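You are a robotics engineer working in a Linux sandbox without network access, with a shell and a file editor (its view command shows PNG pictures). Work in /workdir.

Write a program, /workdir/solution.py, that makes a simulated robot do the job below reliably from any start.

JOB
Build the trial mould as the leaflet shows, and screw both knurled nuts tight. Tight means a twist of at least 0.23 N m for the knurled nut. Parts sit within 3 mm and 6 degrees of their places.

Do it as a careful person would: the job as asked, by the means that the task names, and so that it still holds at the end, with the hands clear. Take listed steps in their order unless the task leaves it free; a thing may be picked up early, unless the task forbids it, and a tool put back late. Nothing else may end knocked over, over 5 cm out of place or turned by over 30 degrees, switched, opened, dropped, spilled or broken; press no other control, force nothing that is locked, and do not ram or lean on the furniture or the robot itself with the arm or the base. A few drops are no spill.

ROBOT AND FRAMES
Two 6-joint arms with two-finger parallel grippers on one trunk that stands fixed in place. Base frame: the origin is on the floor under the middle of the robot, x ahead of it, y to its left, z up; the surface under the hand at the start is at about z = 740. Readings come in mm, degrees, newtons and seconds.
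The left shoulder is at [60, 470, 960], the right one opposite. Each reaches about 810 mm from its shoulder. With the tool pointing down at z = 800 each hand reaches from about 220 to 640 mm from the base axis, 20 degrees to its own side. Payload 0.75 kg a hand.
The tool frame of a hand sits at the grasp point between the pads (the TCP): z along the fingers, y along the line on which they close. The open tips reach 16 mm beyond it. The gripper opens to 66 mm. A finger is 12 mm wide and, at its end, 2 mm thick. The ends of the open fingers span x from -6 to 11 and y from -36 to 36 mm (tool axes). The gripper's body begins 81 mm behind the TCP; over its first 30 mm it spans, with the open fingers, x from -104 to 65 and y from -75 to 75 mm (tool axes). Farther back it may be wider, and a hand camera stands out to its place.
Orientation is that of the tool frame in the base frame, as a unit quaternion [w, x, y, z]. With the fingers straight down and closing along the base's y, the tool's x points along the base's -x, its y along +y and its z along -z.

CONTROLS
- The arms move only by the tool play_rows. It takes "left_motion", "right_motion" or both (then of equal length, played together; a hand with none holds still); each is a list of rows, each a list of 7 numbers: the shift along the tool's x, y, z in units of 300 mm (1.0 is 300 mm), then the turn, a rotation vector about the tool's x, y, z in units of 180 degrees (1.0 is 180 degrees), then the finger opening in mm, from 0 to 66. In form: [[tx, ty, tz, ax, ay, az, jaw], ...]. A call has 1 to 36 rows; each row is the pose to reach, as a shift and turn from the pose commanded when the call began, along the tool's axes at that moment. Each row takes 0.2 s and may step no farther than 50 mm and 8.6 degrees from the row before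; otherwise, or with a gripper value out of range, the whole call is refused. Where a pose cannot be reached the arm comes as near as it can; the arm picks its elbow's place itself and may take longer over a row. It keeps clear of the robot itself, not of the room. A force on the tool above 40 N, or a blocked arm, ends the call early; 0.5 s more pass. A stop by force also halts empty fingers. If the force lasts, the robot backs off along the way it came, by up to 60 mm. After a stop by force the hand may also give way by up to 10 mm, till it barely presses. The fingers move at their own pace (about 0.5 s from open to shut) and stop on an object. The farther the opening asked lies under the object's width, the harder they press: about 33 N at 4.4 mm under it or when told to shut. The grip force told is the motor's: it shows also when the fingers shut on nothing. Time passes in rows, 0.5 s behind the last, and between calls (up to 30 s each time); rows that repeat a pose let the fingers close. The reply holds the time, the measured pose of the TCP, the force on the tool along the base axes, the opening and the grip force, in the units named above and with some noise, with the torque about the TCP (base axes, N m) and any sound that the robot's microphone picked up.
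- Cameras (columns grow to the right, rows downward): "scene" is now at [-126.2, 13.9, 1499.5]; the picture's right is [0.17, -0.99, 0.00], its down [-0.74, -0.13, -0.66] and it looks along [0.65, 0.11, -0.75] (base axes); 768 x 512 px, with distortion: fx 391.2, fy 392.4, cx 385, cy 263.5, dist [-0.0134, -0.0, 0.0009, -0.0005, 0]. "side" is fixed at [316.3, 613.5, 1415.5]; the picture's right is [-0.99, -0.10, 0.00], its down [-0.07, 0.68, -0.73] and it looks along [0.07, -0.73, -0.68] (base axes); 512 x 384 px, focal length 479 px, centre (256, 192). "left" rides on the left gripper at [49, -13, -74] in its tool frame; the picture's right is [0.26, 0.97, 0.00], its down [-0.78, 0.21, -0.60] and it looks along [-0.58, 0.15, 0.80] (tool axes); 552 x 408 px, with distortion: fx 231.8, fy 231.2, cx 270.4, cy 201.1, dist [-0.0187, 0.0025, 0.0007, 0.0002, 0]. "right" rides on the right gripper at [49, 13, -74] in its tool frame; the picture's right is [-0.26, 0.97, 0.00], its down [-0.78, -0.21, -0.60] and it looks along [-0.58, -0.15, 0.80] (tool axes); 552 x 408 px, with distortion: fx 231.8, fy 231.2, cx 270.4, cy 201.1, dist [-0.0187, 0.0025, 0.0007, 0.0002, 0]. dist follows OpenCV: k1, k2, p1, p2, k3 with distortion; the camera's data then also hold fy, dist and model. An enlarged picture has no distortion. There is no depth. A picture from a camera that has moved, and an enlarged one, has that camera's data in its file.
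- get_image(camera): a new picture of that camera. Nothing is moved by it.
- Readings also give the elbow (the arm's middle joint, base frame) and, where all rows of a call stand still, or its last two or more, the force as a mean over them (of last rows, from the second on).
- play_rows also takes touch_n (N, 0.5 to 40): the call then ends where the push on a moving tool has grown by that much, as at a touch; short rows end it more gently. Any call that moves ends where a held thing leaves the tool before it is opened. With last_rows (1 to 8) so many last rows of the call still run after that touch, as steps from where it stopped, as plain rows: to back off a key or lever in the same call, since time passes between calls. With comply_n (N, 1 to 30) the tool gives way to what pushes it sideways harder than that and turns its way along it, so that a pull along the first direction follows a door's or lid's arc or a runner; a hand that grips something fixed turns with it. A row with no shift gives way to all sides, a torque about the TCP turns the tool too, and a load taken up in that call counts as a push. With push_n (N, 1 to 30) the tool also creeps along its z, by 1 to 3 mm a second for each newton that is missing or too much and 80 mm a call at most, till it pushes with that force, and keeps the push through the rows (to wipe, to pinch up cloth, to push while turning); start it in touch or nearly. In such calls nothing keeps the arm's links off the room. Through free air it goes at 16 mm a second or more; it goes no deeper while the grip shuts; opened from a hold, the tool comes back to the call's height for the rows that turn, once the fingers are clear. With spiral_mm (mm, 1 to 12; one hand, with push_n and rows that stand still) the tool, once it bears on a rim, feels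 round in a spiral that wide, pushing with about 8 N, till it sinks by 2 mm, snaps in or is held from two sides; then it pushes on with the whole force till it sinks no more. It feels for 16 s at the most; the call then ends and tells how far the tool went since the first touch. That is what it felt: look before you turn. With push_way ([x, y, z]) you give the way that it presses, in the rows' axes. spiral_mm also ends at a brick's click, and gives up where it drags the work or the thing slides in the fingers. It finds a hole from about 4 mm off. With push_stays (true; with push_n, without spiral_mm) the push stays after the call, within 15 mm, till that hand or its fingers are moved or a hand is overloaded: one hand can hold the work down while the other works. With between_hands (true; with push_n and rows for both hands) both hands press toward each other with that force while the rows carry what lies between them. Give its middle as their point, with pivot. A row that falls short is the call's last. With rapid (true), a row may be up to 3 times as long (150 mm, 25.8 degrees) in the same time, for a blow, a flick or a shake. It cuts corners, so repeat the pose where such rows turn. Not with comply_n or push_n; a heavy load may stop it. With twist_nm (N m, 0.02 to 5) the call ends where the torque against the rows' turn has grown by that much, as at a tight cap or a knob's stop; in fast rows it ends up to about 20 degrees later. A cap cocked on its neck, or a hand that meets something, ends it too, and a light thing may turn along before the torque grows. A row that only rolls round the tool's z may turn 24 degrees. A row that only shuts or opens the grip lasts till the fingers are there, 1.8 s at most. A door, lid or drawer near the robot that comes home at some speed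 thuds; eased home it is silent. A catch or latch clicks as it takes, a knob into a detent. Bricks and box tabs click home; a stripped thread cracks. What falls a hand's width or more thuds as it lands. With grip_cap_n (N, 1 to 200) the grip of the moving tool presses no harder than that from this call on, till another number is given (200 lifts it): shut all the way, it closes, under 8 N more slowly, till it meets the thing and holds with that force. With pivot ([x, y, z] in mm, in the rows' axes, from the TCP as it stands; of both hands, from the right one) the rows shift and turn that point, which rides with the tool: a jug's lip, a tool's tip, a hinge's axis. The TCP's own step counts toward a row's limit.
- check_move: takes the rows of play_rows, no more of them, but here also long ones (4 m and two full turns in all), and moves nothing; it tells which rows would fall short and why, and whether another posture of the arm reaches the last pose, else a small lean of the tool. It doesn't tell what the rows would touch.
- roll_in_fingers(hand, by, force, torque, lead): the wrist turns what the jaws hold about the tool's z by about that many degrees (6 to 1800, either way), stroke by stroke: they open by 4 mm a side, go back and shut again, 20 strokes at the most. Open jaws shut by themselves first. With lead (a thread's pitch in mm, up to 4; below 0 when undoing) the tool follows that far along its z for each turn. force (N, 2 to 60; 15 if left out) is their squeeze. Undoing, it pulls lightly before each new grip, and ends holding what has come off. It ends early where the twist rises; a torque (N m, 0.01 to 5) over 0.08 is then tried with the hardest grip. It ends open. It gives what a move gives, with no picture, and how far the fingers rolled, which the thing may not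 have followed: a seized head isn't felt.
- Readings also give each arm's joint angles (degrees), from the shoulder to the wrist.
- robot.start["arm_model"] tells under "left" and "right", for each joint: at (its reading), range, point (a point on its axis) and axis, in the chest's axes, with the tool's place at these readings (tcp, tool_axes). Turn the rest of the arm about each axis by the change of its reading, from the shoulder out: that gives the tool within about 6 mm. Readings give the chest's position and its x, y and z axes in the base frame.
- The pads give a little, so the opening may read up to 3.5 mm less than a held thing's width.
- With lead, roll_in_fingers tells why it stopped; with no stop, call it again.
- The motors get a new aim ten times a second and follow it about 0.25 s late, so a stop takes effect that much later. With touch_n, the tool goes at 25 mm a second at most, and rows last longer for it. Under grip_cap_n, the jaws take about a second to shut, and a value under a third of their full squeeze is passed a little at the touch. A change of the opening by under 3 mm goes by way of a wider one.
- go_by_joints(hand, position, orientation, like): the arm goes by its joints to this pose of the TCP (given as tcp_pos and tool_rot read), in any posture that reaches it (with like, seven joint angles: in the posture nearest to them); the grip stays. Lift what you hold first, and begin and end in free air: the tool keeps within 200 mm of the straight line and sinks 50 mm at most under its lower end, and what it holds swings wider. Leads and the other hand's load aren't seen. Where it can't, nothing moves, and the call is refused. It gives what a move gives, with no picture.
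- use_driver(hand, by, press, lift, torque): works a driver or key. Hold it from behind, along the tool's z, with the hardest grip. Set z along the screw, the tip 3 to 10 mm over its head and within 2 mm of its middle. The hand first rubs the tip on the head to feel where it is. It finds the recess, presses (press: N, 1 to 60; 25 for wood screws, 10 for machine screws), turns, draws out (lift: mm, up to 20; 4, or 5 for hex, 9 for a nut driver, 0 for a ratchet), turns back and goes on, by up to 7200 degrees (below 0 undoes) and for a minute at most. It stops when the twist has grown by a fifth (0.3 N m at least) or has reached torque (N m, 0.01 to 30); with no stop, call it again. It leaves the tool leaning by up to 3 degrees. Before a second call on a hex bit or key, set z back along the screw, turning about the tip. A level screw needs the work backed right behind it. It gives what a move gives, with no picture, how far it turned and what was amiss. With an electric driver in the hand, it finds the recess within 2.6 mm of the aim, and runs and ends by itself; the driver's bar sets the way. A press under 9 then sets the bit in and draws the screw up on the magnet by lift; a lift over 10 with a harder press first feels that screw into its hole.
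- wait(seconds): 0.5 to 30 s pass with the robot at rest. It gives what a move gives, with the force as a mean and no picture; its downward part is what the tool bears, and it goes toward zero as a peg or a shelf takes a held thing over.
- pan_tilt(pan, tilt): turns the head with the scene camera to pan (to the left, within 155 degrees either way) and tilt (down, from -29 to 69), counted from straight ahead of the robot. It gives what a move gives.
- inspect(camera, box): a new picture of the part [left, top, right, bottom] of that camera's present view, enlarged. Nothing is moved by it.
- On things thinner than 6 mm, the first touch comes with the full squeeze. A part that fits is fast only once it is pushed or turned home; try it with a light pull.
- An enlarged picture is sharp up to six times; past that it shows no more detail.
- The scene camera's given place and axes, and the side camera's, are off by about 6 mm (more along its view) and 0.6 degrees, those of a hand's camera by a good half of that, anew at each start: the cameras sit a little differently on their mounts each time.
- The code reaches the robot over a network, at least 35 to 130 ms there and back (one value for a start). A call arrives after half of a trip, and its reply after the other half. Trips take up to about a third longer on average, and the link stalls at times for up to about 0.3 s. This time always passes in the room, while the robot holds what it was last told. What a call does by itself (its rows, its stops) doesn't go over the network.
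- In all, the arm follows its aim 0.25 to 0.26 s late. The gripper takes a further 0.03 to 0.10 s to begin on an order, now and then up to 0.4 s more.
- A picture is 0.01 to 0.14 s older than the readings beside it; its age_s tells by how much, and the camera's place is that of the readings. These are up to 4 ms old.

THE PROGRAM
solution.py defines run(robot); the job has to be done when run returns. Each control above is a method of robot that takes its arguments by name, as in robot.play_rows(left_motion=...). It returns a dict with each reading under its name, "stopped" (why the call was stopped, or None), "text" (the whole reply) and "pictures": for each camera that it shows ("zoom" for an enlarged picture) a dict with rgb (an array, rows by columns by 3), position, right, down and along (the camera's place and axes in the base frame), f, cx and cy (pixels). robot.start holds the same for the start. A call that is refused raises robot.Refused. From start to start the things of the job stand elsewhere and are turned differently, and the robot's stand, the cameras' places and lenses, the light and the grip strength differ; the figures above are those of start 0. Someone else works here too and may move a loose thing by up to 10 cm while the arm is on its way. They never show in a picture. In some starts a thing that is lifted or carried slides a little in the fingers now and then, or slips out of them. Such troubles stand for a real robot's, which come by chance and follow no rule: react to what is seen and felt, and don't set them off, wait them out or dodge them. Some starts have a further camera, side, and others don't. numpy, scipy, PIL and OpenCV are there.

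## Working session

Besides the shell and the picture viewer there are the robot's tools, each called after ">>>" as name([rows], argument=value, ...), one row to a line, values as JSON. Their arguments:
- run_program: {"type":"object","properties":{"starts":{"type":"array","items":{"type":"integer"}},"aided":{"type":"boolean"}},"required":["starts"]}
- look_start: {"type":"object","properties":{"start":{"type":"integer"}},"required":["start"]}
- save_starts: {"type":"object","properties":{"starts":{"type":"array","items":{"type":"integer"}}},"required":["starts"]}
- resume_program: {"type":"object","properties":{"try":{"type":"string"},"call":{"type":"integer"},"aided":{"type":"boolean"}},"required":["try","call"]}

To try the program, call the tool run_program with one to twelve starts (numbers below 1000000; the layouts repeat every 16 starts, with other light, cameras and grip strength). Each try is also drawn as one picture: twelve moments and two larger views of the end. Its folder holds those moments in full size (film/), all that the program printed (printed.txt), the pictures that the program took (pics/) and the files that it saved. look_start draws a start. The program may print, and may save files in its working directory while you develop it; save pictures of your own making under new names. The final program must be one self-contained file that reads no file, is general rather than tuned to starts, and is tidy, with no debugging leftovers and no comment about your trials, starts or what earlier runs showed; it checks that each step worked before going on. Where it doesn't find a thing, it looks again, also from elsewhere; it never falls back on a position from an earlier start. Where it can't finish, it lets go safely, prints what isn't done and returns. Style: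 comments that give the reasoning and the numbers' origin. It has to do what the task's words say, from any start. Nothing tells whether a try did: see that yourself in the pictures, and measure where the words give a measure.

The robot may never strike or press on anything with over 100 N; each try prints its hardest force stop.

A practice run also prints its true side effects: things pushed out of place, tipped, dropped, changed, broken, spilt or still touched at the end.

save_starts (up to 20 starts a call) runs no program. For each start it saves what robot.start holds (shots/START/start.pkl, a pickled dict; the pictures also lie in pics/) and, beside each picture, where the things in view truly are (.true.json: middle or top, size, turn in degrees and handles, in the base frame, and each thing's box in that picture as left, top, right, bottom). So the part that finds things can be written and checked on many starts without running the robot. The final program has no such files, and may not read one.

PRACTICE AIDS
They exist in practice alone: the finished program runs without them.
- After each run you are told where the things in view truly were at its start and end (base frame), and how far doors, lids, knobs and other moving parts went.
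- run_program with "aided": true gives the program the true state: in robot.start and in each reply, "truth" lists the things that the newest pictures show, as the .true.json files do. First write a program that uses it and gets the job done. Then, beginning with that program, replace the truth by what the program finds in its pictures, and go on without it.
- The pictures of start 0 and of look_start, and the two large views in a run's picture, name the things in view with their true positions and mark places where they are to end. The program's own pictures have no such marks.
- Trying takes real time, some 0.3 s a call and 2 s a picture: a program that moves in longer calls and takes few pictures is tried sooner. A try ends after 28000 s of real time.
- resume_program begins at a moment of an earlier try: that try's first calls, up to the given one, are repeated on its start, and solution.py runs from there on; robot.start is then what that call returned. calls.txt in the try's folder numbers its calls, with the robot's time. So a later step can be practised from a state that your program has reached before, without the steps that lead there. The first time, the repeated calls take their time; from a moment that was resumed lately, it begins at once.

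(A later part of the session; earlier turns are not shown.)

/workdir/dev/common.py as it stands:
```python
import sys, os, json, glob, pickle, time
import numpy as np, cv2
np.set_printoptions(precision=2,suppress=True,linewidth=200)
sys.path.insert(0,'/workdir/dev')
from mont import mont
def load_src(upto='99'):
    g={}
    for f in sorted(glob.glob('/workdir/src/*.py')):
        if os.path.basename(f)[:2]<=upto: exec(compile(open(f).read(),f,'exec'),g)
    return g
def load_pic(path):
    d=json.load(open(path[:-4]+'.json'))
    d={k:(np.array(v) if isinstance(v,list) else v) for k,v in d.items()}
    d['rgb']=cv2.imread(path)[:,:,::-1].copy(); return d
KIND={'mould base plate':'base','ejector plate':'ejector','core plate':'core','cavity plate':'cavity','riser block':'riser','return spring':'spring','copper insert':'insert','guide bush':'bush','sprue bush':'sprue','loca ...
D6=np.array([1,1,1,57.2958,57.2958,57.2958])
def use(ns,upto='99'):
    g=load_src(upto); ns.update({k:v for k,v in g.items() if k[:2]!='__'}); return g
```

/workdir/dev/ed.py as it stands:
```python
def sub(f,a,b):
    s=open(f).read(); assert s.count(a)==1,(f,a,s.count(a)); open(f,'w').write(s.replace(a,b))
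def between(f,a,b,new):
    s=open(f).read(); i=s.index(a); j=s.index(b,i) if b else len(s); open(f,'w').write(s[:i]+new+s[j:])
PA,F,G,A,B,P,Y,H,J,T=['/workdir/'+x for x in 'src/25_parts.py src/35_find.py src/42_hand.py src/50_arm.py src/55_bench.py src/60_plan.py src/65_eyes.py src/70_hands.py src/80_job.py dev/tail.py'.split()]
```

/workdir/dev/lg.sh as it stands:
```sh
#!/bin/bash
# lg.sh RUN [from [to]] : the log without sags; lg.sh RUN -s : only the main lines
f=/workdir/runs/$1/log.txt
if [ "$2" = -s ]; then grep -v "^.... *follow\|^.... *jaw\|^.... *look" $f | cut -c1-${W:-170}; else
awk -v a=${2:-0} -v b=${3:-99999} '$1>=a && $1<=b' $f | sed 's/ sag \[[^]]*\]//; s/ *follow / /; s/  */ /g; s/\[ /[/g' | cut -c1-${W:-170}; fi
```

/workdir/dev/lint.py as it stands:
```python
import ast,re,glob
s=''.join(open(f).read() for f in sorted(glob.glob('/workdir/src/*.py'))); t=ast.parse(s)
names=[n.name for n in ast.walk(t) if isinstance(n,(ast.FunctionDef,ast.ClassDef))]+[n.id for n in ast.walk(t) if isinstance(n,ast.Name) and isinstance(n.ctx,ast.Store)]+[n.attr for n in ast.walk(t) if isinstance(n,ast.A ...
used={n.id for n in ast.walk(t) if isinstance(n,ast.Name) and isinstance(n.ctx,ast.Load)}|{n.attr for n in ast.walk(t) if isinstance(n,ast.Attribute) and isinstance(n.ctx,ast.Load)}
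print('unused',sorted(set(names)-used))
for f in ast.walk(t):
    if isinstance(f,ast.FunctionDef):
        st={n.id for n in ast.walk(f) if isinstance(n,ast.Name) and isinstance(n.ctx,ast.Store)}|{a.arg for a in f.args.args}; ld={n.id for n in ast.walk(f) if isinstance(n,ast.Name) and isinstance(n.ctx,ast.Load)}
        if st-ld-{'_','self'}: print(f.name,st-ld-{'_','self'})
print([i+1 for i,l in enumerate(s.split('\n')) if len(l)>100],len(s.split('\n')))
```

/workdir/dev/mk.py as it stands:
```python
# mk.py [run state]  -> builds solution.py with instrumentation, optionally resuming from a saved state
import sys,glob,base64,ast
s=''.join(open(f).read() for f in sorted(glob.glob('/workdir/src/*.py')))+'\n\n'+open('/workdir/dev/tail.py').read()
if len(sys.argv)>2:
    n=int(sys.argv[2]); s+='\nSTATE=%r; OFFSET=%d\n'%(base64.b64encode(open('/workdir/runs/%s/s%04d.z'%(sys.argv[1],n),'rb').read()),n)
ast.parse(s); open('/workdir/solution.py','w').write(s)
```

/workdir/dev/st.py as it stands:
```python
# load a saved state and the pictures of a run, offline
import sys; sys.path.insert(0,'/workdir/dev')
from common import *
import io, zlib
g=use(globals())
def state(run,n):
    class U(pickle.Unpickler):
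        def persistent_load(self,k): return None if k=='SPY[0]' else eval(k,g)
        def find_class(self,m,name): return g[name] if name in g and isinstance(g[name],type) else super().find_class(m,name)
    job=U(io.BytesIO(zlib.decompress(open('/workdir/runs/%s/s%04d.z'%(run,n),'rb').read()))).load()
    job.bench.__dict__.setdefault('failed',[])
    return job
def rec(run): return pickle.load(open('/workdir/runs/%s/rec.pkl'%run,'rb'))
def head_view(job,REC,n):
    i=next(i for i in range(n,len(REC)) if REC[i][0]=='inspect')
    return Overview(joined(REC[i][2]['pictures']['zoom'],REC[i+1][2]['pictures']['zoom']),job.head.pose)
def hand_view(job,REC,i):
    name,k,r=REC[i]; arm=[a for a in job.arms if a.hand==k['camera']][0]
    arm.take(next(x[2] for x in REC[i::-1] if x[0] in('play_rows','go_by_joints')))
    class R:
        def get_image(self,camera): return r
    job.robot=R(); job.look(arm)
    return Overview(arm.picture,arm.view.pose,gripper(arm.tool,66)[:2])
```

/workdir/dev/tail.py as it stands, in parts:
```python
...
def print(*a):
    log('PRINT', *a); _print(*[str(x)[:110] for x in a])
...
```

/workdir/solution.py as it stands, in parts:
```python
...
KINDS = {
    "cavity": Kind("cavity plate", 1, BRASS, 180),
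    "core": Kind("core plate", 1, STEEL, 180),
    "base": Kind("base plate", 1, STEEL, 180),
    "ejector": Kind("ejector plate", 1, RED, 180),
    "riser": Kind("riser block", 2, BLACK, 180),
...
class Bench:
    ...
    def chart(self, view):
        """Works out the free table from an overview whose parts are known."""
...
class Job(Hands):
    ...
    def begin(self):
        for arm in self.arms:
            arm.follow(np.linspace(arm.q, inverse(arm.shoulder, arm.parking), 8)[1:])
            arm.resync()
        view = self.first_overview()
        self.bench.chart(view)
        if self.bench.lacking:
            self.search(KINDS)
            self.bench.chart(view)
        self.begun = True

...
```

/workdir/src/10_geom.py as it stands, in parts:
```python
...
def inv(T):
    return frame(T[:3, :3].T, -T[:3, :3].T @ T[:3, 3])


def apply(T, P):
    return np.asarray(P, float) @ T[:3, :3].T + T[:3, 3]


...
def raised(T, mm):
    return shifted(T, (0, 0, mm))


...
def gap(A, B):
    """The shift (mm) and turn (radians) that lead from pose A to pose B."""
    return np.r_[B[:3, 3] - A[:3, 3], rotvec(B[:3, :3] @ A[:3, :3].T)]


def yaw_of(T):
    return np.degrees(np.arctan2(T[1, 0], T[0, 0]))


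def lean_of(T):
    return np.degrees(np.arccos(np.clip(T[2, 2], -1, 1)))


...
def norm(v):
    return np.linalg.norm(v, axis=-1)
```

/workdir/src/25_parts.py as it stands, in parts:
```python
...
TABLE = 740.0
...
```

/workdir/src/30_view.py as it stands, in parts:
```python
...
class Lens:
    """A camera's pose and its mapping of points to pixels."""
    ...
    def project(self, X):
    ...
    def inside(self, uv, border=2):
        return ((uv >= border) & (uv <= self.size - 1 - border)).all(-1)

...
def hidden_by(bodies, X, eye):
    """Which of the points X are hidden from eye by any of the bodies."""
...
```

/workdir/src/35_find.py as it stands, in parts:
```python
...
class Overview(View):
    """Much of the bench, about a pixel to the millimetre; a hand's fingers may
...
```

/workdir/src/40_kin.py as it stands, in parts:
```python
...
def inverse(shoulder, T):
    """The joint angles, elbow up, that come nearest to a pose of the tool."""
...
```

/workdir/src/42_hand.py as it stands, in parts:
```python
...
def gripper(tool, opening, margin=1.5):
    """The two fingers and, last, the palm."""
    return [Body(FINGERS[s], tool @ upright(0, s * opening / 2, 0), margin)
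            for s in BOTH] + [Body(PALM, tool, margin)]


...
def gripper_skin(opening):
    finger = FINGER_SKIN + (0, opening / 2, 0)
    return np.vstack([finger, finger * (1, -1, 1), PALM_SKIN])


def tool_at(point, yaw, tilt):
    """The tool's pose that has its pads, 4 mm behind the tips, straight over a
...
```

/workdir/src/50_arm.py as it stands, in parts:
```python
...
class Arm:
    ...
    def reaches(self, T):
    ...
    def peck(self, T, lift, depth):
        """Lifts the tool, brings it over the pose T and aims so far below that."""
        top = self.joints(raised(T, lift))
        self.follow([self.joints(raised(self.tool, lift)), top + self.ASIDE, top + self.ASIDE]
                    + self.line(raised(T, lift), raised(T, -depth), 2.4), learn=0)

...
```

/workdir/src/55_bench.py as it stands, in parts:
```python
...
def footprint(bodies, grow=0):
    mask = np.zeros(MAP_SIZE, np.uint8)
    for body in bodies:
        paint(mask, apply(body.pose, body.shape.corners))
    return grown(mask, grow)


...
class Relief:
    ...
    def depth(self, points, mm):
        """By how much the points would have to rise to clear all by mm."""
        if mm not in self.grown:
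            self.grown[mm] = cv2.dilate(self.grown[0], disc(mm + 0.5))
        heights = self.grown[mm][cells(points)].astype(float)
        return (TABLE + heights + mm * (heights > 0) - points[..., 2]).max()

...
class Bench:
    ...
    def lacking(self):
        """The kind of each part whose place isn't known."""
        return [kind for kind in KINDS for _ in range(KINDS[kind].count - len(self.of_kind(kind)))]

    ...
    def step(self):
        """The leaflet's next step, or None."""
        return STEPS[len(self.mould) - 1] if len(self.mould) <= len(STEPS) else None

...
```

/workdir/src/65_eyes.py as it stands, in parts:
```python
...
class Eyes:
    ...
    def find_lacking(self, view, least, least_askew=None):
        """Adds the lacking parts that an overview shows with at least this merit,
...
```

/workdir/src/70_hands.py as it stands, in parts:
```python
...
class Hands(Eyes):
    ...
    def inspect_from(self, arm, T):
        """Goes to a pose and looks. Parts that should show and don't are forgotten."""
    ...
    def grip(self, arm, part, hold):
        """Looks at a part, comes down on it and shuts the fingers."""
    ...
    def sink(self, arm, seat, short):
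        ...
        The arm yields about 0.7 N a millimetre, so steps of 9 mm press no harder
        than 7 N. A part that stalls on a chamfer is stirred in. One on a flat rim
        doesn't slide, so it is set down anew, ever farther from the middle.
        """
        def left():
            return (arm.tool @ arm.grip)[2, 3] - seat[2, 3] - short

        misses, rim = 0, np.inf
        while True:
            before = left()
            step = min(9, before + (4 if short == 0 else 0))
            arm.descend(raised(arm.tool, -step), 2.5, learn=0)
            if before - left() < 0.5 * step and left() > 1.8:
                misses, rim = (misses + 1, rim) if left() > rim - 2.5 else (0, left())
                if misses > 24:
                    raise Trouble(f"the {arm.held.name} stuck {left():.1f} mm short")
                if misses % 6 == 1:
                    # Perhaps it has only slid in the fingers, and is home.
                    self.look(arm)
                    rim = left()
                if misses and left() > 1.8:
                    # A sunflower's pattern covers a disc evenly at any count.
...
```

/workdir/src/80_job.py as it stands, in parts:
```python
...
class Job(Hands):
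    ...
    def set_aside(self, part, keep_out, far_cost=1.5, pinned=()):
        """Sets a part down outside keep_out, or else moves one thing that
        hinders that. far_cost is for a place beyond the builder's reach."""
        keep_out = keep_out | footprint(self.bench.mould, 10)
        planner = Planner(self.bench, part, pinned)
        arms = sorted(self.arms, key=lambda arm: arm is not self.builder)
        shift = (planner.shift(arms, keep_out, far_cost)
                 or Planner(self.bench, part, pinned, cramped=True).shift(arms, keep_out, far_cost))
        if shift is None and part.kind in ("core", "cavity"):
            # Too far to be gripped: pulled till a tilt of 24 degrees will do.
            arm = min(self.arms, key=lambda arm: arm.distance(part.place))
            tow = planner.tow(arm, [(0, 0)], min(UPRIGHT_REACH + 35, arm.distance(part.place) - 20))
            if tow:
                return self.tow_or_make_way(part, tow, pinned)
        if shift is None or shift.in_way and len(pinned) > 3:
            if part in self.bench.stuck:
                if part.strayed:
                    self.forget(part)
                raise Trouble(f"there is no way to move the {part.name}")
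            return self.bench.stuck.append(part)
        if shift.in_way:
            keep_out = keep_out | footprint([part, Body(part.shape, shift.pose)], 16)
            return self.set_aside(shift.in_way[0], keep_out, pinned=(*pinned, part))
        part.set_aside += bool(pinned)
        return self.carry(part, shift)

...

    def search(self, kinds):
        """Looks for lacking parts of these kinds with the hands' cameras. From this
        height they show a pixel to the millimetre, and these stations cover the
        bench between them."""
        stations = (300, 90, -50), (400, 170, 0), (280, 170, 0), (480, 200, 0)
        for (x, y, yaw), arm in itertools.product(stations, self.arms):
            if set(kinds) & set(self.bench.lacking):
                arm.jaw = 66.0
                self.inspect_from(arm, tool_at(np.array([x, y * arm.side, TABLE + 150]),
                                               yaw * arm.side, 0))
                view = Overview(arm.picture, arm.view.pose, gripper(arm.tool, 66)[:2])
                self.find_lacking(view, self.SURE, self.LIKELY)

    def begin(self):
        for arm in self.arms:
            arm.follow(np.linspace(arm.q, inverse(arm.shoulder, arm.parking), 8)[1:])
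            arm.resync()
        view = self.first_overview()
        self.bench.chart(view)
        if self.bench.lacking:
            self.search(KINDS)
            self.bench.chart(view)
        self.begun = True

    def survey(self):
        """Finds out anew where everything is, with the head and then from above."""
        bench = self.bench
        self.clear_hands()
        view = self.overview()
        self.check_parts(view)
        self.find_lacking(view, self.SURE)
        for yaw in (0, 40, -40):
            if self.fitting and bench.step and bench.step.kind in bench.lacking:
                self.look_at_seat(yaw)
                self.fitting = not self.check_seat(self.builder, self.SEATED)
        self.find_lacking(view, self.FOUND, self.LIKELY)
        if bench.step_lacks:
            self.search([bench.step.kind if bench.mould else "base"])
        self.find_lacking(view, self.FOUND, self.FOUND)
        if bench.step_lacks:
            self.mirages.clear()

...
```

```bash
cd /workdir; sed -n 1,60p src/30_view.py; cat > /tmp/e.py <<'E'
import sys; sys.path.insert(0,'dev')
from ed import *
between(J,'    def search(self, kinds):','    def begin(self):','''    def behind_mould(self):
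        """The builder's two poses whose pictures show, between them, most of the
        table that the mould hides from the head."""
        arm, mould, relief = self.builder, self.bench.mould, self.bench.relief()
        around = np.arange(-144, 145, 12)
        spots = mould[0].place + list(itertools.product(around, around, [10]))
        spots, views = spots[hidden_by(mould, spots, self.head.eye)], []
        for x, y, yaw, tilt in itertools.product(around[4:-4:4], around[4:-4:4],
                                                 range(0, 360, 30), (0, 24, -24)):
            T = tool_at(mould[0].place + (x, y, 140), yaw, tilt)
            if arm.reaches(T) and relief.depth(apply(T, gripper_skin(66)), 15) <= 0:
                lens = Lens(self.robot.start["pictures"][arm.hand], T @ arm.mount)
                views.append((T, lens.inside(lens.project(spots), 30)
                              & ~hidden_by(mould + gripper(T, 66, 8)[:2], spots, lens.eye)))
        unseen = np.ones(len(spots), bool)
        for _ in range(min(2, len(views))):
            T, shown = max(views, key=lambda view: (view[1] & unseen).sum() + view[1].mean())
            unseen &= ~shown
            yield T

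    def stations(self):
        """Where the hands' cameras show the bench between them, at about a pixel
        to the millimetre."""
        if len(self.bench.mould) > 1:
            yield from ((self.builder, T) for T in self.behind_mould())
        for x, y, yaw in (300, 90, -50), (400, 170, 0), (280, 170, 0), (480, 200, 0):
            for arm in self.arms:
                yield arm, tool_at(np.array([x, y * arm.side, TABLE + 150]), yaw * arm.side, 0)

    def search(self, kinds):
        """Looks from nearer by till no part of these kinds is lacking."""
        for arm, T in self.stations():
            arm.jaw = 66.0
            self.inspect_from(arm, T)
            view = Overview(arm.picture, arm.view.pose, gripper(arm.tool, 66)[:2])
            self.find_lacking(view, self.SURE, self.LIKELY)
            if not set(kinds) & set(self.bench.lacking):
                return

''')
sub(J,'''        keep_out = keep_out | footprint(self.bench.mould, 10)
''','''        # A part that is askew may hide what it lies on.
        keep_out = keep_out | footprint(self.bench.mould, 10) | footprint([part] * part.askew, 25)
''')
E
python /tmp/e.py; python dev/lint.py; ls runs/044_start123/*.z | tail -10 | xargs -n1 basename | tr '\n' ' '; cat > /tmp/a.py <<'E'
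import sys; sys.path.insert(0,'dev')
from st import *
job=state('044_start123',621); start,REC,_,_=rec('044_start123')
class R: pass
job.robot=R(); job.robot.start=start
t0=time.time()
for T in job.behind_mould(): print(T[:3,3],yaw_of(T),lean_of(T),(T@job.builder.mount)[:3,3],inverse(job.builder.shoulder,T),time.time()-t0)
print(job.bench.mould[0].place,job.bench.mould[0].pose[:2,0])
E
python /tmp/a.py
```

```text
# --------------------------------------------------------------------------
# Pictures, and fitting shapes to their edges
# --------------------------------------------------------------------------

PIXEL_MIDDLE = 0.5          # the cameras count from a pixel's corner, OpenCV from its middle


class Body:
    """A shape at a pose. It hides what lies within margin mm behind it; just
    under zero lets a solid's own front edges, and those it touches, show."""

    def __init__(self, shape, pose, margin=-0.25):
        self.shape, self.pose, self.margin = shape, pose, margin

    @property
    def place(self):
        return self.pose[:3, 3]

    @property
    def middle(self):
        return apply(self.pose, self.shape.middle)


def told_pose(picture):
    """The camera's pose as the robot reports it (rounded, so made square)."""
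    u, _, vt = np.linalg.svd(np.c_[picture["right"], picture["down"], picture["along"]])
    return frame(u @ vt, picture["position"])


class Lens:
    """A camera's pose and its mapping of points to pixels."""

    def __init__(self, picture, pose):
        self.pose = pose
        self.f = np.array([picture["f"], picture.get("fy", picture["f"])], float)
        self.centre = np.array([picture["cx"], picture["cy"]], float) - PIXEL_MIDDLE
        self.dist = np.array(picture.get("dist", np.zeros(5)), float)
        self.size = np.array(picture["rgb"].shape[1::-1])

    @property
    def eye(self):
        return self.pose[:3, 3]

    def project(self, X):
        C = (np.asarray(X, float) - self.eye) @ self.pose[:3, :3]
        z = np.maximum(C[..., 2], 1e-3)
        # Far outside the picture the lens polynomial would fold back into it.
        x, y = np.clip(C[..., 0] / z, -2.5, 2.5), np.clip(C[..., 1] / z, -2.5, 2.5)
        k1, k2, p1, p2, k3 = self.dist
        r2 = x * x + y * y
        k = 1 + r2 * (k1 + r2 * (k2 + r2 * k3))
        xy = np.stack([x * k + 2 * p1 * x * y + p2 * (r2 + 2 * x * x),
                       y * k + p1 * (r2 + 2 * y * y) + 2 * p2 * x * y], -1)
        return xy * self.f + self.centre

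    def inside(self, uv, border=2):
        return ((uv >= border) & (uv <= self.size - 1 - border)).all(-1)

unused ['_', '__len__', 'run']
[] 2511
s0561.z s0576.z s0584.z s0621.z s0657.z s0693.z s0729.z s0765.z s0801.z s0837.z [ 581.73 -250.47  896.5 ] 59.99999999999997 156.0 [ 602.95 -243.95  982.35] [ 17.24  34.51  73.84  19.66  55.18 128.28] 2.4299044609069824
[ 581.73 -250.47  896.5 ] 59.99999999999997 156.0 [ 602.95 -243.95  982.35] [ 17.24  34.51  73.84  19.66  55.18 128.28] 2.435441017150879
[ 489.42 -244.09  740.  ] [0.61 0.79]
```

```bash
cd /workdir; cat > /tmp/e.py <<'E'
import sys; sys.path.insert(0,'dev')
from ed import *
between(J,'    def behind_mould(self):','    def stations(self):','''    def behind_mould(self):
        """Two poses of the builder, well apart, from which its camera shows most
        of the table that the mould hides from the head."""
        arm, mould, relief = self.builder, self.bench.mould, self.bench.relief()
        around, views = np.arange(-144, 145, 12), []
        spots = mould[0].place + list(itertools.product(around, around, [10]))
        spots = spots[hidden_by(mould, spots, self.head.eye)]
        for x, y, yaw, tilt in itertools.product(around[4:-4:4], around[4:-4:4],
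                                                 range(0, 360, 30), (0, 24, -24)):
            T = tool_at(mould[0].place + (x, y, 140), yaw, tilt)
            if arm.reaches(T) and relief.depth(apply(T, gripper_skin(66)), 15) <= 0:
                lens = Lens(self.robot.start["pictures"][arm.hand], T @ arm.mount)
                hidden = hidden_by(mould + gripper(T, 66, 8)[:2], spots, lens.eye)
                views.append((lens.inside(lens.project(spots[~hidden]), 30).sum(), T))
        poses = [T for _, T in sorted(views, key=lambda view: -view[0])]
        return poses[:1] + [T for T in poses if norm(gap(poses[0], T)[:3]) > 80][:1]

''')
E
python /tmp/e.py; python dev/lint.py; python /tmp/a.py; python dev/mk.py 044_start123 621
```

```text
unused ['_', '__len__', 'run']
[] 2508
[ 581.73 -250.47  896.5 ] 59.99999999999997 156.0 [ 602.95 -243.95  982.35] [ 17.24  34.51  73.84  19.66  55.18 128.28] 2.3861942291259766
[ 490.67 -337.92  896.5 ] -120.00000000000001 180.0 [ 452.7  -373.47  968.32] [ 17.06  23.37  89.27   0.    67.36 -42.94] 2.3867955207824707
[ 489.42 -244.09  740.  ] [0.61 0.79]
```

>>> resume_program(try="044_start123", call=621, aided=true)

```text
start 123: the program ran to its end; ended at 2658 s after 572 calls; force stops 0; side effects: none; picture: runs/046_start123/film.png
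truly, at the start (base frame, mm): mould base plate middle [590.0, -75.0, 796.0], turned -90.0 degrees; ejector plate middle [382.0, 148.0, 770.0], turned 123.0 degrees; core plate middle [506.0, 110.0, 749.0], turned -63.0 degrees; cavity plate middle [640.0, 101.0, 750.0], turned -95.0 degrees; riser block middle [394.0, 55.0, 756.0], turned 71.0 degrees; return spring middle [461.0, -151.0, 750.0], turned -98.0 degrees; copper insert middle [391.0, -285.0, 750.0], turned 157.0 degrees; guide bush middle [590.0, -226.0, 753.0], turned -47.0 degrees; riser block middle [445.0, -35.0, 756.0], turned 18.0 degrees; return spring middle [486.0, -289.0, 750.0], turned 103.0 degrees; copper insert middle [368.0, -177.0, 750.0], turned -52.0 degrees; guide bush middle [656.0, -343.0, 753.0], turned 154.0 degrees; sprue bush middle [619.0, -278.0, 755.0], turned -125.0 degrees; locating ring middle [485.0, -214.0, 745.0], turned 106.0 degrees; knurled nut middle [664.0, -108.0, 748.0], turned 27.0 degrees; knurled nut middle [497.0, 1.0, 748.0], turned -92.0 degrees
truly, at the end (base frame, mm): mould base plate middle [484.0, -239.0, 796.0], turned -128.0 degrees; ejector plate middle [484.0, -239.0, 786.0], turned 53.0 degrees; core plate middle [483.0, -239.0, 797.0], turned -128.0 degrees; cavity plate middle [484.0, -239.0, 816.0], turned -127.0 degrees; riser block middle [453.0, -279.0, 772.0], turned 52.0 degrees; return spring middle [472.0, -229.0, 778.0], turned -163.0 degrees; copper insert middle [471.0, -256.0, 806.0], turned -128.0 degrees; guide bush middle [515.0, -199.0, 823.0], turned 99.0 degrees; riser block middle [514.0, -199.0, 772.0], turned 52.0 degrees; return spring middle [496.0, -248.0, 778.0], turned 143.0 degrees; copper insert middle [496.0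, -223.0, 806.0], turned -128.0 degrees; guide bush middle [453.0, -278.0, 823.0], turned -86.0 degrees; sprue bush middle [484.0, -239.0, 825.0], turned -71.0 degrees; locating ring middle [484.0, -240.0, 831.0], turned -93.0 degrees; knurled nut middle [453.0, -278.0, 844.0], turned 27.0 degrees; knurled nut middle [514.0, -199.0, 844.0], turned -112.0 degrees
Looking again: not to be found: sprue.
Looking again: not to be found: sprue.
Looking again: not to be found: sprue.
Looking again: not to be found: sprue.
Looking again: the fingers shut to 13 mm on the knurled nut.
The mould is built, its nuts tight.
572 calls 129 pics cpu 608
```

```bash
cd /workdir; grep -v "follow\|jaw" runs/046_start123/log.txt | grep "find\|PRINT\|SURVEY\|surveyed\|PICK\|CARRY" | cut -c1-130 | awk 'NR<=16 || /PRINT|PICK|CARRY|surveyed/ || /0\.[4-9][0-9] \[/' | head -50
```

```text
 621 SURVEY ['sprue']
 624   find sprue 0.00 None None
 633   find sprue 0.00 None None
 633   find askew sprue 0.28 [ 637.8 -419.6  766.6] 136
 635   find sprue 0.47 [ 525.8 -294.   740. ] 0
 635   find askew sprue 0.49 [ 521.1 -297.   757.1] 159
 637   find sprue 0.30 [ 809.5 -461.8  751.8] 90
 637   find askew sprue 0.35 [ 634.1 -424.1  776.3] 130
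 640   find sprue 0.20 [496.3 229.8 751.8] 90
 640   find askew sprue 0.24 [479.7 211.3 756.7] 110
 643   find sprue 0.29 [906.5 331.6 751.8] 90
 643   find askew sprue 0.19 [612.2 198.6 759.2] 145
 646   find sprue 0.25 [524.2 248.7 751.8] 90
 646   find askew sprue 0.00 None None
 649   find sprue 0.00 None None
 649   find askew sprue 0.06 [ 500.6 -198.1  848.3] 130
 661   surveyed ['sprue'] []
 661 PRINT Looking again: not to be found: sprue.
 675   find sprue 0.47 [ 525.9 -293.9  740. ] 0
 675   find askew sprue 0.47 [ 521.  -296.8  757.3] 159
 701   surveyed ['sprue'] []
 701 PRINT Looking again: not to be found: sprue.
 715   find sprue 0.49 [ 525.8 -293.9  740. ] 0
 715   find askew sprue 0.47 [ 521.1 -296.9  757.1] 159
 741   surveyed ['sprue'] []
 741 PRINT Looking again: not to be found: sprue.
 755   find sprue 0.50 [ 526.  -293.9  740. ] 0
 755   find askew sprue 0.47 [ 521.2 -296.9  757.5] 159
 781   surveyed ['sprue'] []
 781 PRINT Looking again: not to be found: sprue.
 795   find sprue 0.48 [ 525.8 -294.   740. ] 0
 795   find askew sprue 0.49 [ 521.1 -296.9  757.2] 159
 798   find sprue 0.59 [ 519.8 -298.6  769.7] 180
 798   find askew sprue 0.59 [ 519.4 -298.7  755.7] 174
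 798   surveyed [] ['sprue lean 174/180 off 9']
 798 CARRY sprue to [427.4 -84.9] lean 174>89
 798 PICK right sprue tilt 44 at [ 524.4 -304.3  760.4]
 817   find sprue 0.66 [429.4 -88.  751.8] 90
 817   surveyed [] ['sprue lean 90/90 off 8']
 817 CARRY sprue to [430. -90.] lean 90>0
 817 PICK left sprue tilt 44 at [434.2 -55.3 760.1]
 833 PICK right sprue tilt 0 at [429.8 -90.  775. ]
 857 PICK right ring tilt 0 at [ 455.7 -155.8  758.5]
 877 CARRY nut to [430. -70.] lean 0>0
 877 PICK right nut tilt 24 at [499.   -7.4 766.5]
 893 PICK right nut tilt 0 at [433.4 -66.3 764.5]
1005 CARRY nut to [440. -90.] lean 0>0
1005 PICK right nut tilt 44 at [ 660.5 -117.3  765.8]
1021 PICK right nut tilt 0 at [443.2 -81.6 764.5]
1053 PRINT Looking again: the fingers shut to 13 mm on the knurled nut.
```

```bash
cd /workdir; W=150 dev/lg.sh 046_start123 1021 1075 | cut -c1-150 | head -70
```

```text
1021 r 4 to [428. -68. 798.] miss [-0.5 2.5 0.1 0.2 0.3 0.4] F [4. 6.3 -5.5] w 36.5
1021 PICK right nut tilt 0 at [443.2 -81.6 764.5]
1022 r 11 to [442. -72. 792.] miss [3.1 1.4 2.3 0.3 -0.1 0.6] F [0.7 0.6 2.6] w 37.5
1023 look r innov [-0.1 0.2 -0.2 0.1 0.1 -0.2] grip BA73/137 bl90/67 nu67/105 RI74/28
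1024 r 6 to [441. -73. 778.] miss [0.6 0.4 1.2 0.4 0. 0.2] F [0.8 1.4 2.1] w 37.5
1025 r 4 to [440. -72. 764.] miss [-0.8 0.3 -0.9 0.1 0. -0.1] F [-0.2 0.5 2.6] w 37.5
1026 jaw 15.600000000000001 -> 26.6 33.3 moved [0. -0.1 -0.3 0. 0. 0. ]
1027 r 5 to [440. -72. 786.] miss [0.3 -0. -2. -0.1 -0. 0.1] F [0.7 -0.1 -3. ] w 26.6
1027 FIT right nut
1028 r 11 to [457. -275. 890.] miss [0.1 -0.9 2.4 0.1 -0.3 -0.1] F [1.9 1.9 1. ] w 26.6
1029 look r innov [0.2 -0.5 0.6 -0.4 0. 0.1] grip [-0.3 -0.2 0.8 -0. 1.3 -0. ] held 0.65/91 BA82/134 RI91/29 CO55/63 CA75/121 BU78/19 BU53/66 SP67/46 
1030 r 6 to [457. -274. 880.] miss [1.1 0.5 2.8 0.4 -0.2 0. ] F [1.9 0.2 1.8] w 26.6
1031 r 6 to [456. -273. 878.] miss [0.1 1.2 0.7 -0. -0.1 0. ] F [0.8 0.2 2.3] w 26.6
1032 r 6 to [454. -274. 878.] miss [-1.6 0.6 0.1 0. 0. 0. ] F [-2.8 -0.8 1. ] w 26.6
1033 r 6 to [454. -274. 876.] miss [-2.3 -0.2 -2.2 -0.1 0.3 0.1] F [-3.8 -1.4 0.1] w 26.6
1034 r 6 to [456. -274. 878.] miss [0.2 -0.2 0.1 -0.1 0.2 0.1] F [-1.6 -0.4 0. ] w 26.6
1035 look r innov [-0.1 0.1 0. 0.1 0. 0. ] grip [-0.1 0. 0.1 -0. -0.3 -0. ] held 0.60/91 BA80/139 RI91/33 CO66/68 CA72/126 BU80/23 BU50/62 SP69/75 RI6
1036 r 4 to [458. -273. 874.] miss [2.1 1.4 5.6 0.3 -0.5 -0. ] F [-0.1 -0.2 8.5] w 26.6
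1037 r 10 to [460. -269. 874.] miss [1.4 -1.2 3.4 -0.1 -0.3 -0.3] F [5.3 2.5 -1.6] w 26.4
1037 STIR 5 at 111.6 moved [1.4 3.8 -0.6 -0.1 -0.3 -0.3]
1038 r 3 to [461. -267. 873.] miss [1.6 2.4 6.2 0.5 -0.8 0. ] F [-1.7 -0.2 11. ] w 26.4
1039 look r innov [-0.1 -0. -0. 0. -0. 0. ] grip [1.7 -0.1 0.3 0. 9.2 0. ] held 0.56/83 BA81/174 RI90/34 CO67/73 CA85/145 BU83/23 BU62/82 SP73/63 RI85
1040 r 7 to [458. -276. 875.] miss [3.6 0.3 6.2 0.4 -0.7 -0.4] F [-1.3 -1. 8.8] w 26.4
1040 PECK off [3.5 0.3 1.2 0.4 -0.7 -0.4]
1041 r 10 to [460. -268. 875.] miss [2.4 2.7 4. 0.3 -0.8 -0.4] F [7.4 2.1 -1.8] w 26.4
1041 STIR 5 at 110.9 moved [2.4 7.7 0.1 0.3 -0.8 -0.4]
1042 r 3 to [462. -267. 871.] miss [2. 0.6 3.5 0.2 -0.7 -0.1] F [2.4 0.1 2.2] w 26.4
1043 r 2 to [464. -266. 870.] miss [1.6 0.7 1.9 0.1 -0.4 -0.1] F [1.1 1.1 2.1] w 26.4
1044 r 10 to [465. -259. 869.] miss [1.1 2.2 3.5 0.2 -0.5 -0. ] F [8.2 2.7 -2.6] w 26.4
1044 STIR 5 at 105.9 moved [1.1 7.2 -0.4 0.3 -0.5 -0. ]
1045 r 1 to [466. -259. 870.] miss [0.7 0.3 1.9 0.2 -0.3 -0.1] F [1.6 0.8 0.5] w 26.4
1046 look r innov [0.2 -0.1 -0.7 0.2 -0.1 0. ] grip [0.6 -0. -0.7 0.2 1.2 -0. ] held 0.53/84 BA69/122 RI90/43 CO74/92 CA70/187 BU81/24 BU56/109 SP76/1
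1047 r 1 to [466. -259. 870.] miss [-0.2 -0. 1.3 -0.1 0.1 0. ] F [-1.3 -1.1 1.9] w 26.4
1047 sunk nut from [0.1 -0.1 19. ] short 8.0 [12.5 16.5 9.4 0.4 -2.8 -0.9]
1048 r 1 to [464. -258. 869.] miss [-1.2 0.7 -0.3 -0.1 0.1 0.1] F [-0.1 0.3 -2.2] w 26.4
1049 jaw 36.4 -> 36.5 0.1 moved [0.6 0.9 0.3 0.2 -0.1 0. ]
1050 r 6 to [456. -274. 857.] miss [1.2 1.3 2.1 0.2 -0.6 0.1] F [2. 1. 1.9] w 36.5
1051 r 6 to [455. -276. 855.] miss [-0. -0.2 0.1 0. -0. -0. ] F [0.7 0.3 2.7] w 36.5
1053 jaw 13.600000000000001 -> 13.2 0.0 moved [-0.3 0.4 -0.1 0.1 0.1 0.3]
1053 PRINT Looking again: the fingers shut to 13 mm on the knurled nut.
1053 SURVEY ['nut']
1054 r 14 to [255. -514. 1064.] miss [-2.3 1.9 5.8 -0.3 -1. 0. ] F [3.5 -1.1 1.8] w 13.2
1056 find nut 0.20 [626.4 -437.3 746.4] 51
1057 r 12 to [455. -274. 881.] miss [-1.2 -0. -3.5 -0.2 0.2 0.5] F [-7.1 -2.8 0.5] w 38.6
1058 look r innov [-0.1 0.1 0.4 -0.1 0.1 -0. ] grip BA78/166 RI91/30 CO59/67 CA69/140 BU72/35 BU49/83 SP68/87 RI74/115 NU64/74
1059 look r innov [0.1 0. 0. -0. -0. -0. ] grip BA77/166 RI92/30 CO57/68 CA70/140 BU71/34 BU47/83 SP67/85 RI74/116 NU66/74
1059 on pins -29 [-1.5 1. 2.2 -0.2 -0.1 -0. ]
1060 r 5 to [454. -274. 884.] miss [-0.1 -0.7 0.9 0.2 -0.1 -0.1] F [6.9 3.7 -2. ] w 38.6
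1061 look r innov [0.2 -0.2 0.1 -0. -0. -0. ] grip BA81/179 bl84/57 RI87/33 CO64/65 CA77/146 BU74/83 SP68/51 RI79/80
1062 look r innov [-0.1 -0. 0. 0. 0. -0. ] grip BA81/181 bl83/57 RI87/33 CO63/65 CA76/146 BU73/83 SP68/51 RI78/80
1062 on pins -44 [-0.4 -0.7 2.6 0.4 -0.1 -0. ]
1063 r 7 to [458. -277. 881.] miss [1. -1.2 -2.4 -0.4 0.4 -0.2] F [-6.8 -3.4 -0.1] w 38.6
1064 look r innov [-0. 0.3 -0.1 0.1 0. 0. ] grip BA80/226 bl86/95 RI57/25 RI60/39 CO43/162 CA54/188 BU46/84 RI79/53
1065 look r innov [-0. -0. -0. -0. -0.1 0. ] grip BA81/226 bl87/98 RI61/28 RI68/35 CO43/162 CA56/189 BU48/84 RI81/53
1065 on pins -22 [-0.7 -2.1 -1. 0.3 -0.1 -0. ]
1065 find nut 0.20 [626.4 -437.3 746.4] 51
1065 find askew nut 0.63 [443.9 -263.7 838.5] 39
1065 surveyed [] ['nut lean 38/47 off 6']
1065 CARRY nut to [390. -180.] lean 38>0
1065 PICK right nut tilt 28 at [436.3 -258.3 851.2]
1066 r 4 to [431. -247. 893.] miss [-0.9 1.6 0.8 0.4 0.1 -0.3] F [1.2 0.1 1.8] w 38.6
1067 look r innov [-0.4 -0.1 -0.5 -0.1 -0.1 0. ] grip BA49/171 EJ71/53 RI83/60 CO72/135 CA79/150 BU68/31 BU80/55 SP68/74 RI79/88 NU74/66 nu79/92
1067 attitude nut False 41>41
1068 r 6 to [433. -248. 872.] miss [0.4 -0.5 -2.6 0.2 0.4 -0.2] F [-0.4 -0.1 1.5] w 38.6
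1069 r 6 to [432. -248. 874.] miss [-1.1 -0.3 0. 0.1 -0.1 -0. ] F [0. 1. 2.3] w 38.6
1070 r 7 to [433. -248. 850.] miss [1.4 -0.1 0.4 -0.1 -0.2 -0.2] F [2.2 0. 2.3] w 38.6
1071 jaw 15.600000000000001 -> 27.0 32.9 moved [0. 0.1 -0.2 0.1 -0.1 -0.1]
1072 r 5 to [432. -248. 876.] miss [-0.5 -0.2 0.8 -0.1 -0.1 0.3] F [-0.3 -0.2 -5.5] w 27.0
1073 r 10 to [385. -165. 780.] miss [-0.2 -0. -1.4 -0. -0.1 -0. ] F [1.9 0.9 1.3] w 27.0
1074 look r innov [-0.4 0.4 0.8 0.1 0.1 -0. ] grip [-1.8 1. 2.2 0.2 0.9 0. ] held 0.66/88 BA73/147 EJ69/166 SP36/31 RI75/89 CO91/49
```

```bash
cd /workdir; python -c "
import cv2,numpy as np
a=[cv2.imread('runs/046_start123/v%04d.jpg'%n)[150:650,300:900] for n in (1029,1035,1039)]
cv2.imwrite('/tmp/s.png',np.hstack(a))"; grep -h "sunk nut" runs/04*/log.txt runs/03[5-9]*/log.txt | awk '{print}' | cut -c1-100 | tail -50 | awk '{printf "%s | ", substr($0,index($0,"short"))} NR%3==0{print ""}'
```

```text
short 8.0 [-0.4 -1.1  8.9 -0.1  0.2  0.1] | short 8.0 [-0.1 -0.4  9.3  1.3 -0.2 -0.2] | short 8.0 [ 0.4  0.8  7.5  4.3 -1.2 -0.3] | 
short 8.0 [-0.1 -0.3  9.6  0.1 -0.1 -0.2] | short 8.0 [ 0.  -0.2  7.4  0.   0.2  0.3] | short 8.0 [-0.2 -0.3  7.4  0.1  0.1 -0. ] | 
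short 8.0 [ 0.1 -0.4  9.5  2.  -1.   0. ] | short 8.0 [-0.2  0.8  8.8 -0.2 -0.3  0.3] | short 8.0 [-0.3  0.2  7.1 -0.1 -0.3 -0.1] | 
short 8.0 [-0.3 -0.5  8.4  0.3  0.1 -0.3] | short 8.0 [-0.  -0.5  8.7  0.1 -0.3  0.1] | short 8.0 [0.2 1.4 9.1 0.8 0.  0.1] | 
short 8.0 [-0.1 -0.1  7.4 -0.4 -0.3 -0.3] | short 8.0 [ 0.1  0.6  9.4 -0.6  0.8 -0.4] | short 8.0 [12.5 16.5  9.4  0.4 -2.8 -0.9] | 
short 8.0 [-0.4  0.3  7.5  0.1 -0.2 -0. ] | short 8.0 [ 0.4  0.8  7.6  3.8 -1.3 -0.4] | short 8.0 [-1.  -0.9  8.7 -2.6  1.6 -1. ] | 
short 8.0 [-0.2 -0.9  8.2 -0.1  0.   0.2] | short 8.0 [0.1 1.4 9.2 0.1 0.  0.1] | short 8.0 [ 0.2  1.1  8.8  0.3 -0.1 -0.1] | 
short 8.0 [-0.3  0.8  9.   0.1  0.2 -0.2] | short 8.0 [-0.8  0.6  7.6  0.2  0.2 -0.1] | short 8.0 [ 0.1 -0.2  7.1 -0.1  0.3  0. ] | 
short 8.0 [-0.5 -0.9  9.2 -0.6 -0.2 -0.2] | short 8.0 [ 0.2 -0.4  8.  -0.5  0.2 -0.4] | short 8.0 [ 0.  -0.3  9.2 -0.1  0.   0.1] | 
short 8.0 [ 0.3 -0.2  7.4  0.4  0.   0.1] | short 8.0 [-0.6 -0.8  9.8  0.6 -0.1 -0.3] | short 8.0 [-0.1  0.1  7.3  0.2 -0.4  0.1] | 
short 8.0 [ 0.2  0.2  7.6 -0.3  0.3 -0.1] | 
```

View /tmp/s.png

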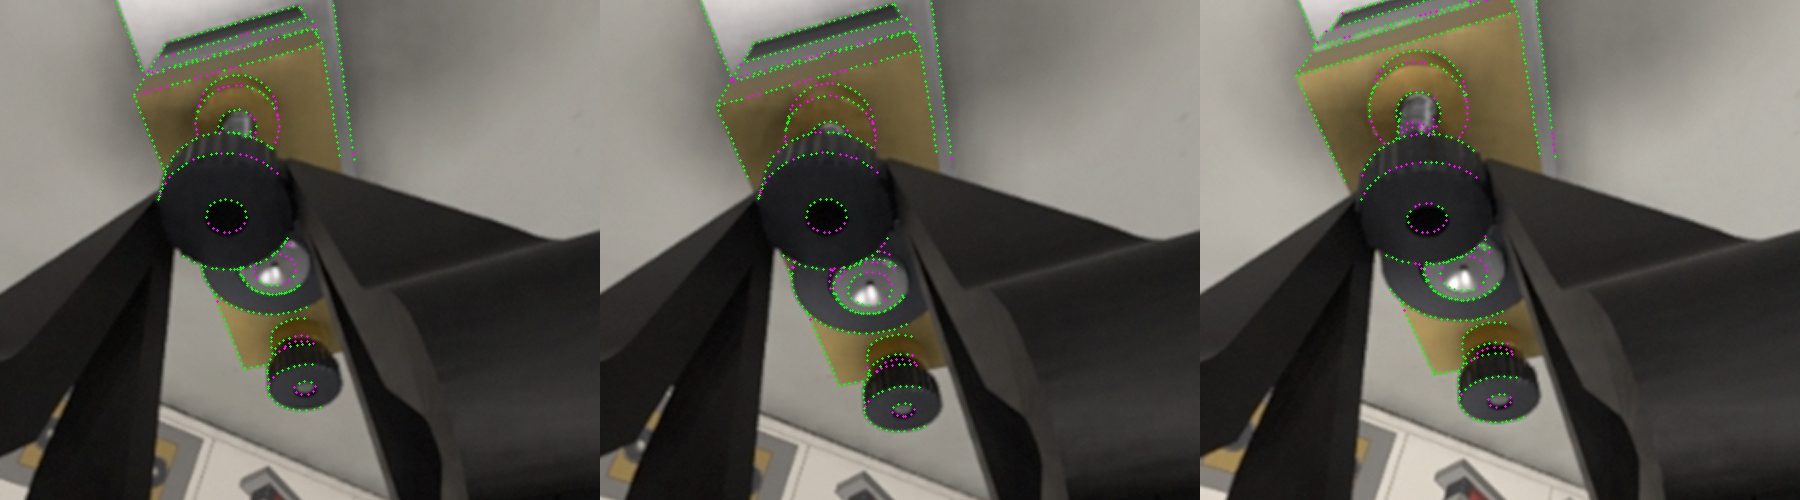

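```bash
cd /workdir; cat > /tmp/e.py <<'E'
import sys; sys.path.insert(0,'dev')
from ed import *
sub(H,'''        while True:
            before = left()
''','''        while True:
            if rim < np.inf and norm(gap(seat, arm.tool @ arm.grip)[:2]) > 3.5:
                # Its pins would hold it closer, so it has slid off their tips.
                arm.peck(raised(seat, rim + short) @ inv(arm.grip), 8, 0)
            before = left()
''')
between(J,'    def search(self, kinds):','    def begin(self):','''    def search(self, kinds):
        """Looks from nearer by till no part of these kinds is lacking, and
        returns the views."""
        views = []
        for arm, T in self.stations():
            if not set(kinds) & set(self.bench.lacking):
                break
            arm.jaw = 66.0
            self.inspect_from(arm, T)
            views.append(Overview(arm.picture, arm.view.pose, gripper(arm.tool, 66)[:2]))
            self.find_lacking(views[-1], self.SURE, self.LIKELY)
        return views

''')
sub(J,'''        if bench.step_lacks:
            self.search([bench.step.kind if bench.mould else "base"])
        self.find_lacking(view, self.FOUND, self.FOUND)
        if bench.step_lacks:
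''','''        needed = bench.step_lacks and (bench.step.kind if bench.mould else "base")
        for view in [view] + (self.search([needed]) if needed else []):
            # A faint likeness is better than none, and is checked before any grip.
            if bench.step_lacks:
                self.find_lacking(view, self.FOUND, self.FOUND)
        if bench.step_lacks:
''')
E
python /tmp/e.py; python dev/lint.py; sed -n '/def survey/,/def build/p' src/80_job.py
```

```text
unused ['_', '__len__', 'run']
[] 2516
    def survey(self):
        """Finds out anew where everything is, with the head and then from above."""
        bench = self.bench
        self.clear_hands()
        view = self.overview()
        self.check_parts(view)
        self.find_lacking(view, self.SURE)
        for yaw in (0, 40, -40):
            if self.fitting and bench.step and bench.step.kind in bench.lacking:
                self.look_at_seat(yaw)
                self.fitting = not self.check_seat(self.builder, self.SEATED)
        self.find_lacking(view, self.FOUND, self.LIKELY)
        needed = bench.step_lacks and (bench.step.kind if bench.mould else "base")
        for view in [view] + (self.search([needed]) if needed else []):
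            # A faint likeness is better than none, and is checked before any grip.
            if bench.step_lacks:
                self.find_lacking(view, self.FOUND, self.FOUND)
        if bench.step_lacks:
            self.mirages.clear()

    def build(self):
```

```bash
cd /workdir; cat > /tmp/e.py <<'E'
import sys; sys.path.insert(0,'dev')
from ed import *
between(J,'    def search(self, kinds):','    def begin(self):','''    def search(self):
        """Looks from nearer by till no part is lacking, and returns the views."""
        views, stations = [], self.stations()
        while self.bench.lacking and (station := next(stations, None)):
            arm, T = station
            arm.jaw = 66.0
            self.inspect_from(arm, T)
            views.append(Overview(arm.picture, arm.view.pose, gripper(arm.tool, 66)[:2]))
            self.find_lacking(views[-1], self.SURE, self.LIKELY)
        return views

''')
sub(J,'''        needed = bench.step_lacks and (bench.step.kind if bench.mould else "base")
        for view in [view] + (self.search([needed]) if needed else []):
''','''        for view in [view] + self.search():
''')
sub(J,'''        if self.bench.lacking:
            self.search(KINDS)
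            self.bench.chart(view)
''','''        if self.search():
            self.bench.chart(view)
''')
E
python /tmp/e.py; python dev/lint.py; cat dev/x_stress2.py; python dev/mk.py; cat dev/x_stress2.py >> solution.py; echo "CHANCE=0.14" >> solution.py
```

```text
unused ['_', '__len__', 'run']
[] 2512

# dev only: lets go of carried parts somewhere on their way
_rng = np.random.default_rng(); _last = [None]
@wrapm(Hands, 'travel')
def _(old, self, arm, goal):
    part = arm.held
    if not part or not arm.in_step or part.kind == _last[0] or part.askew or _rng.random() > CHANCE:
        return old(self, arm, goal)
    _last[0] = part.kind
    def cut(path, *a, **k):
        del arm.follow
        arm.follow(path[:_rng.integers(1, len(path) + 1)]); arm.set_jaw(arm.width + 12)
        log('DROP', part.kind, 'at', arm.tool[:3, 3], apply(inv(self.bench.mould[0].pose), arm.tool[:3, 3]))
        raise Trouble('dropped ' + part.kind)
    arm.follow = cut
    return old(self, arm, goal)
```

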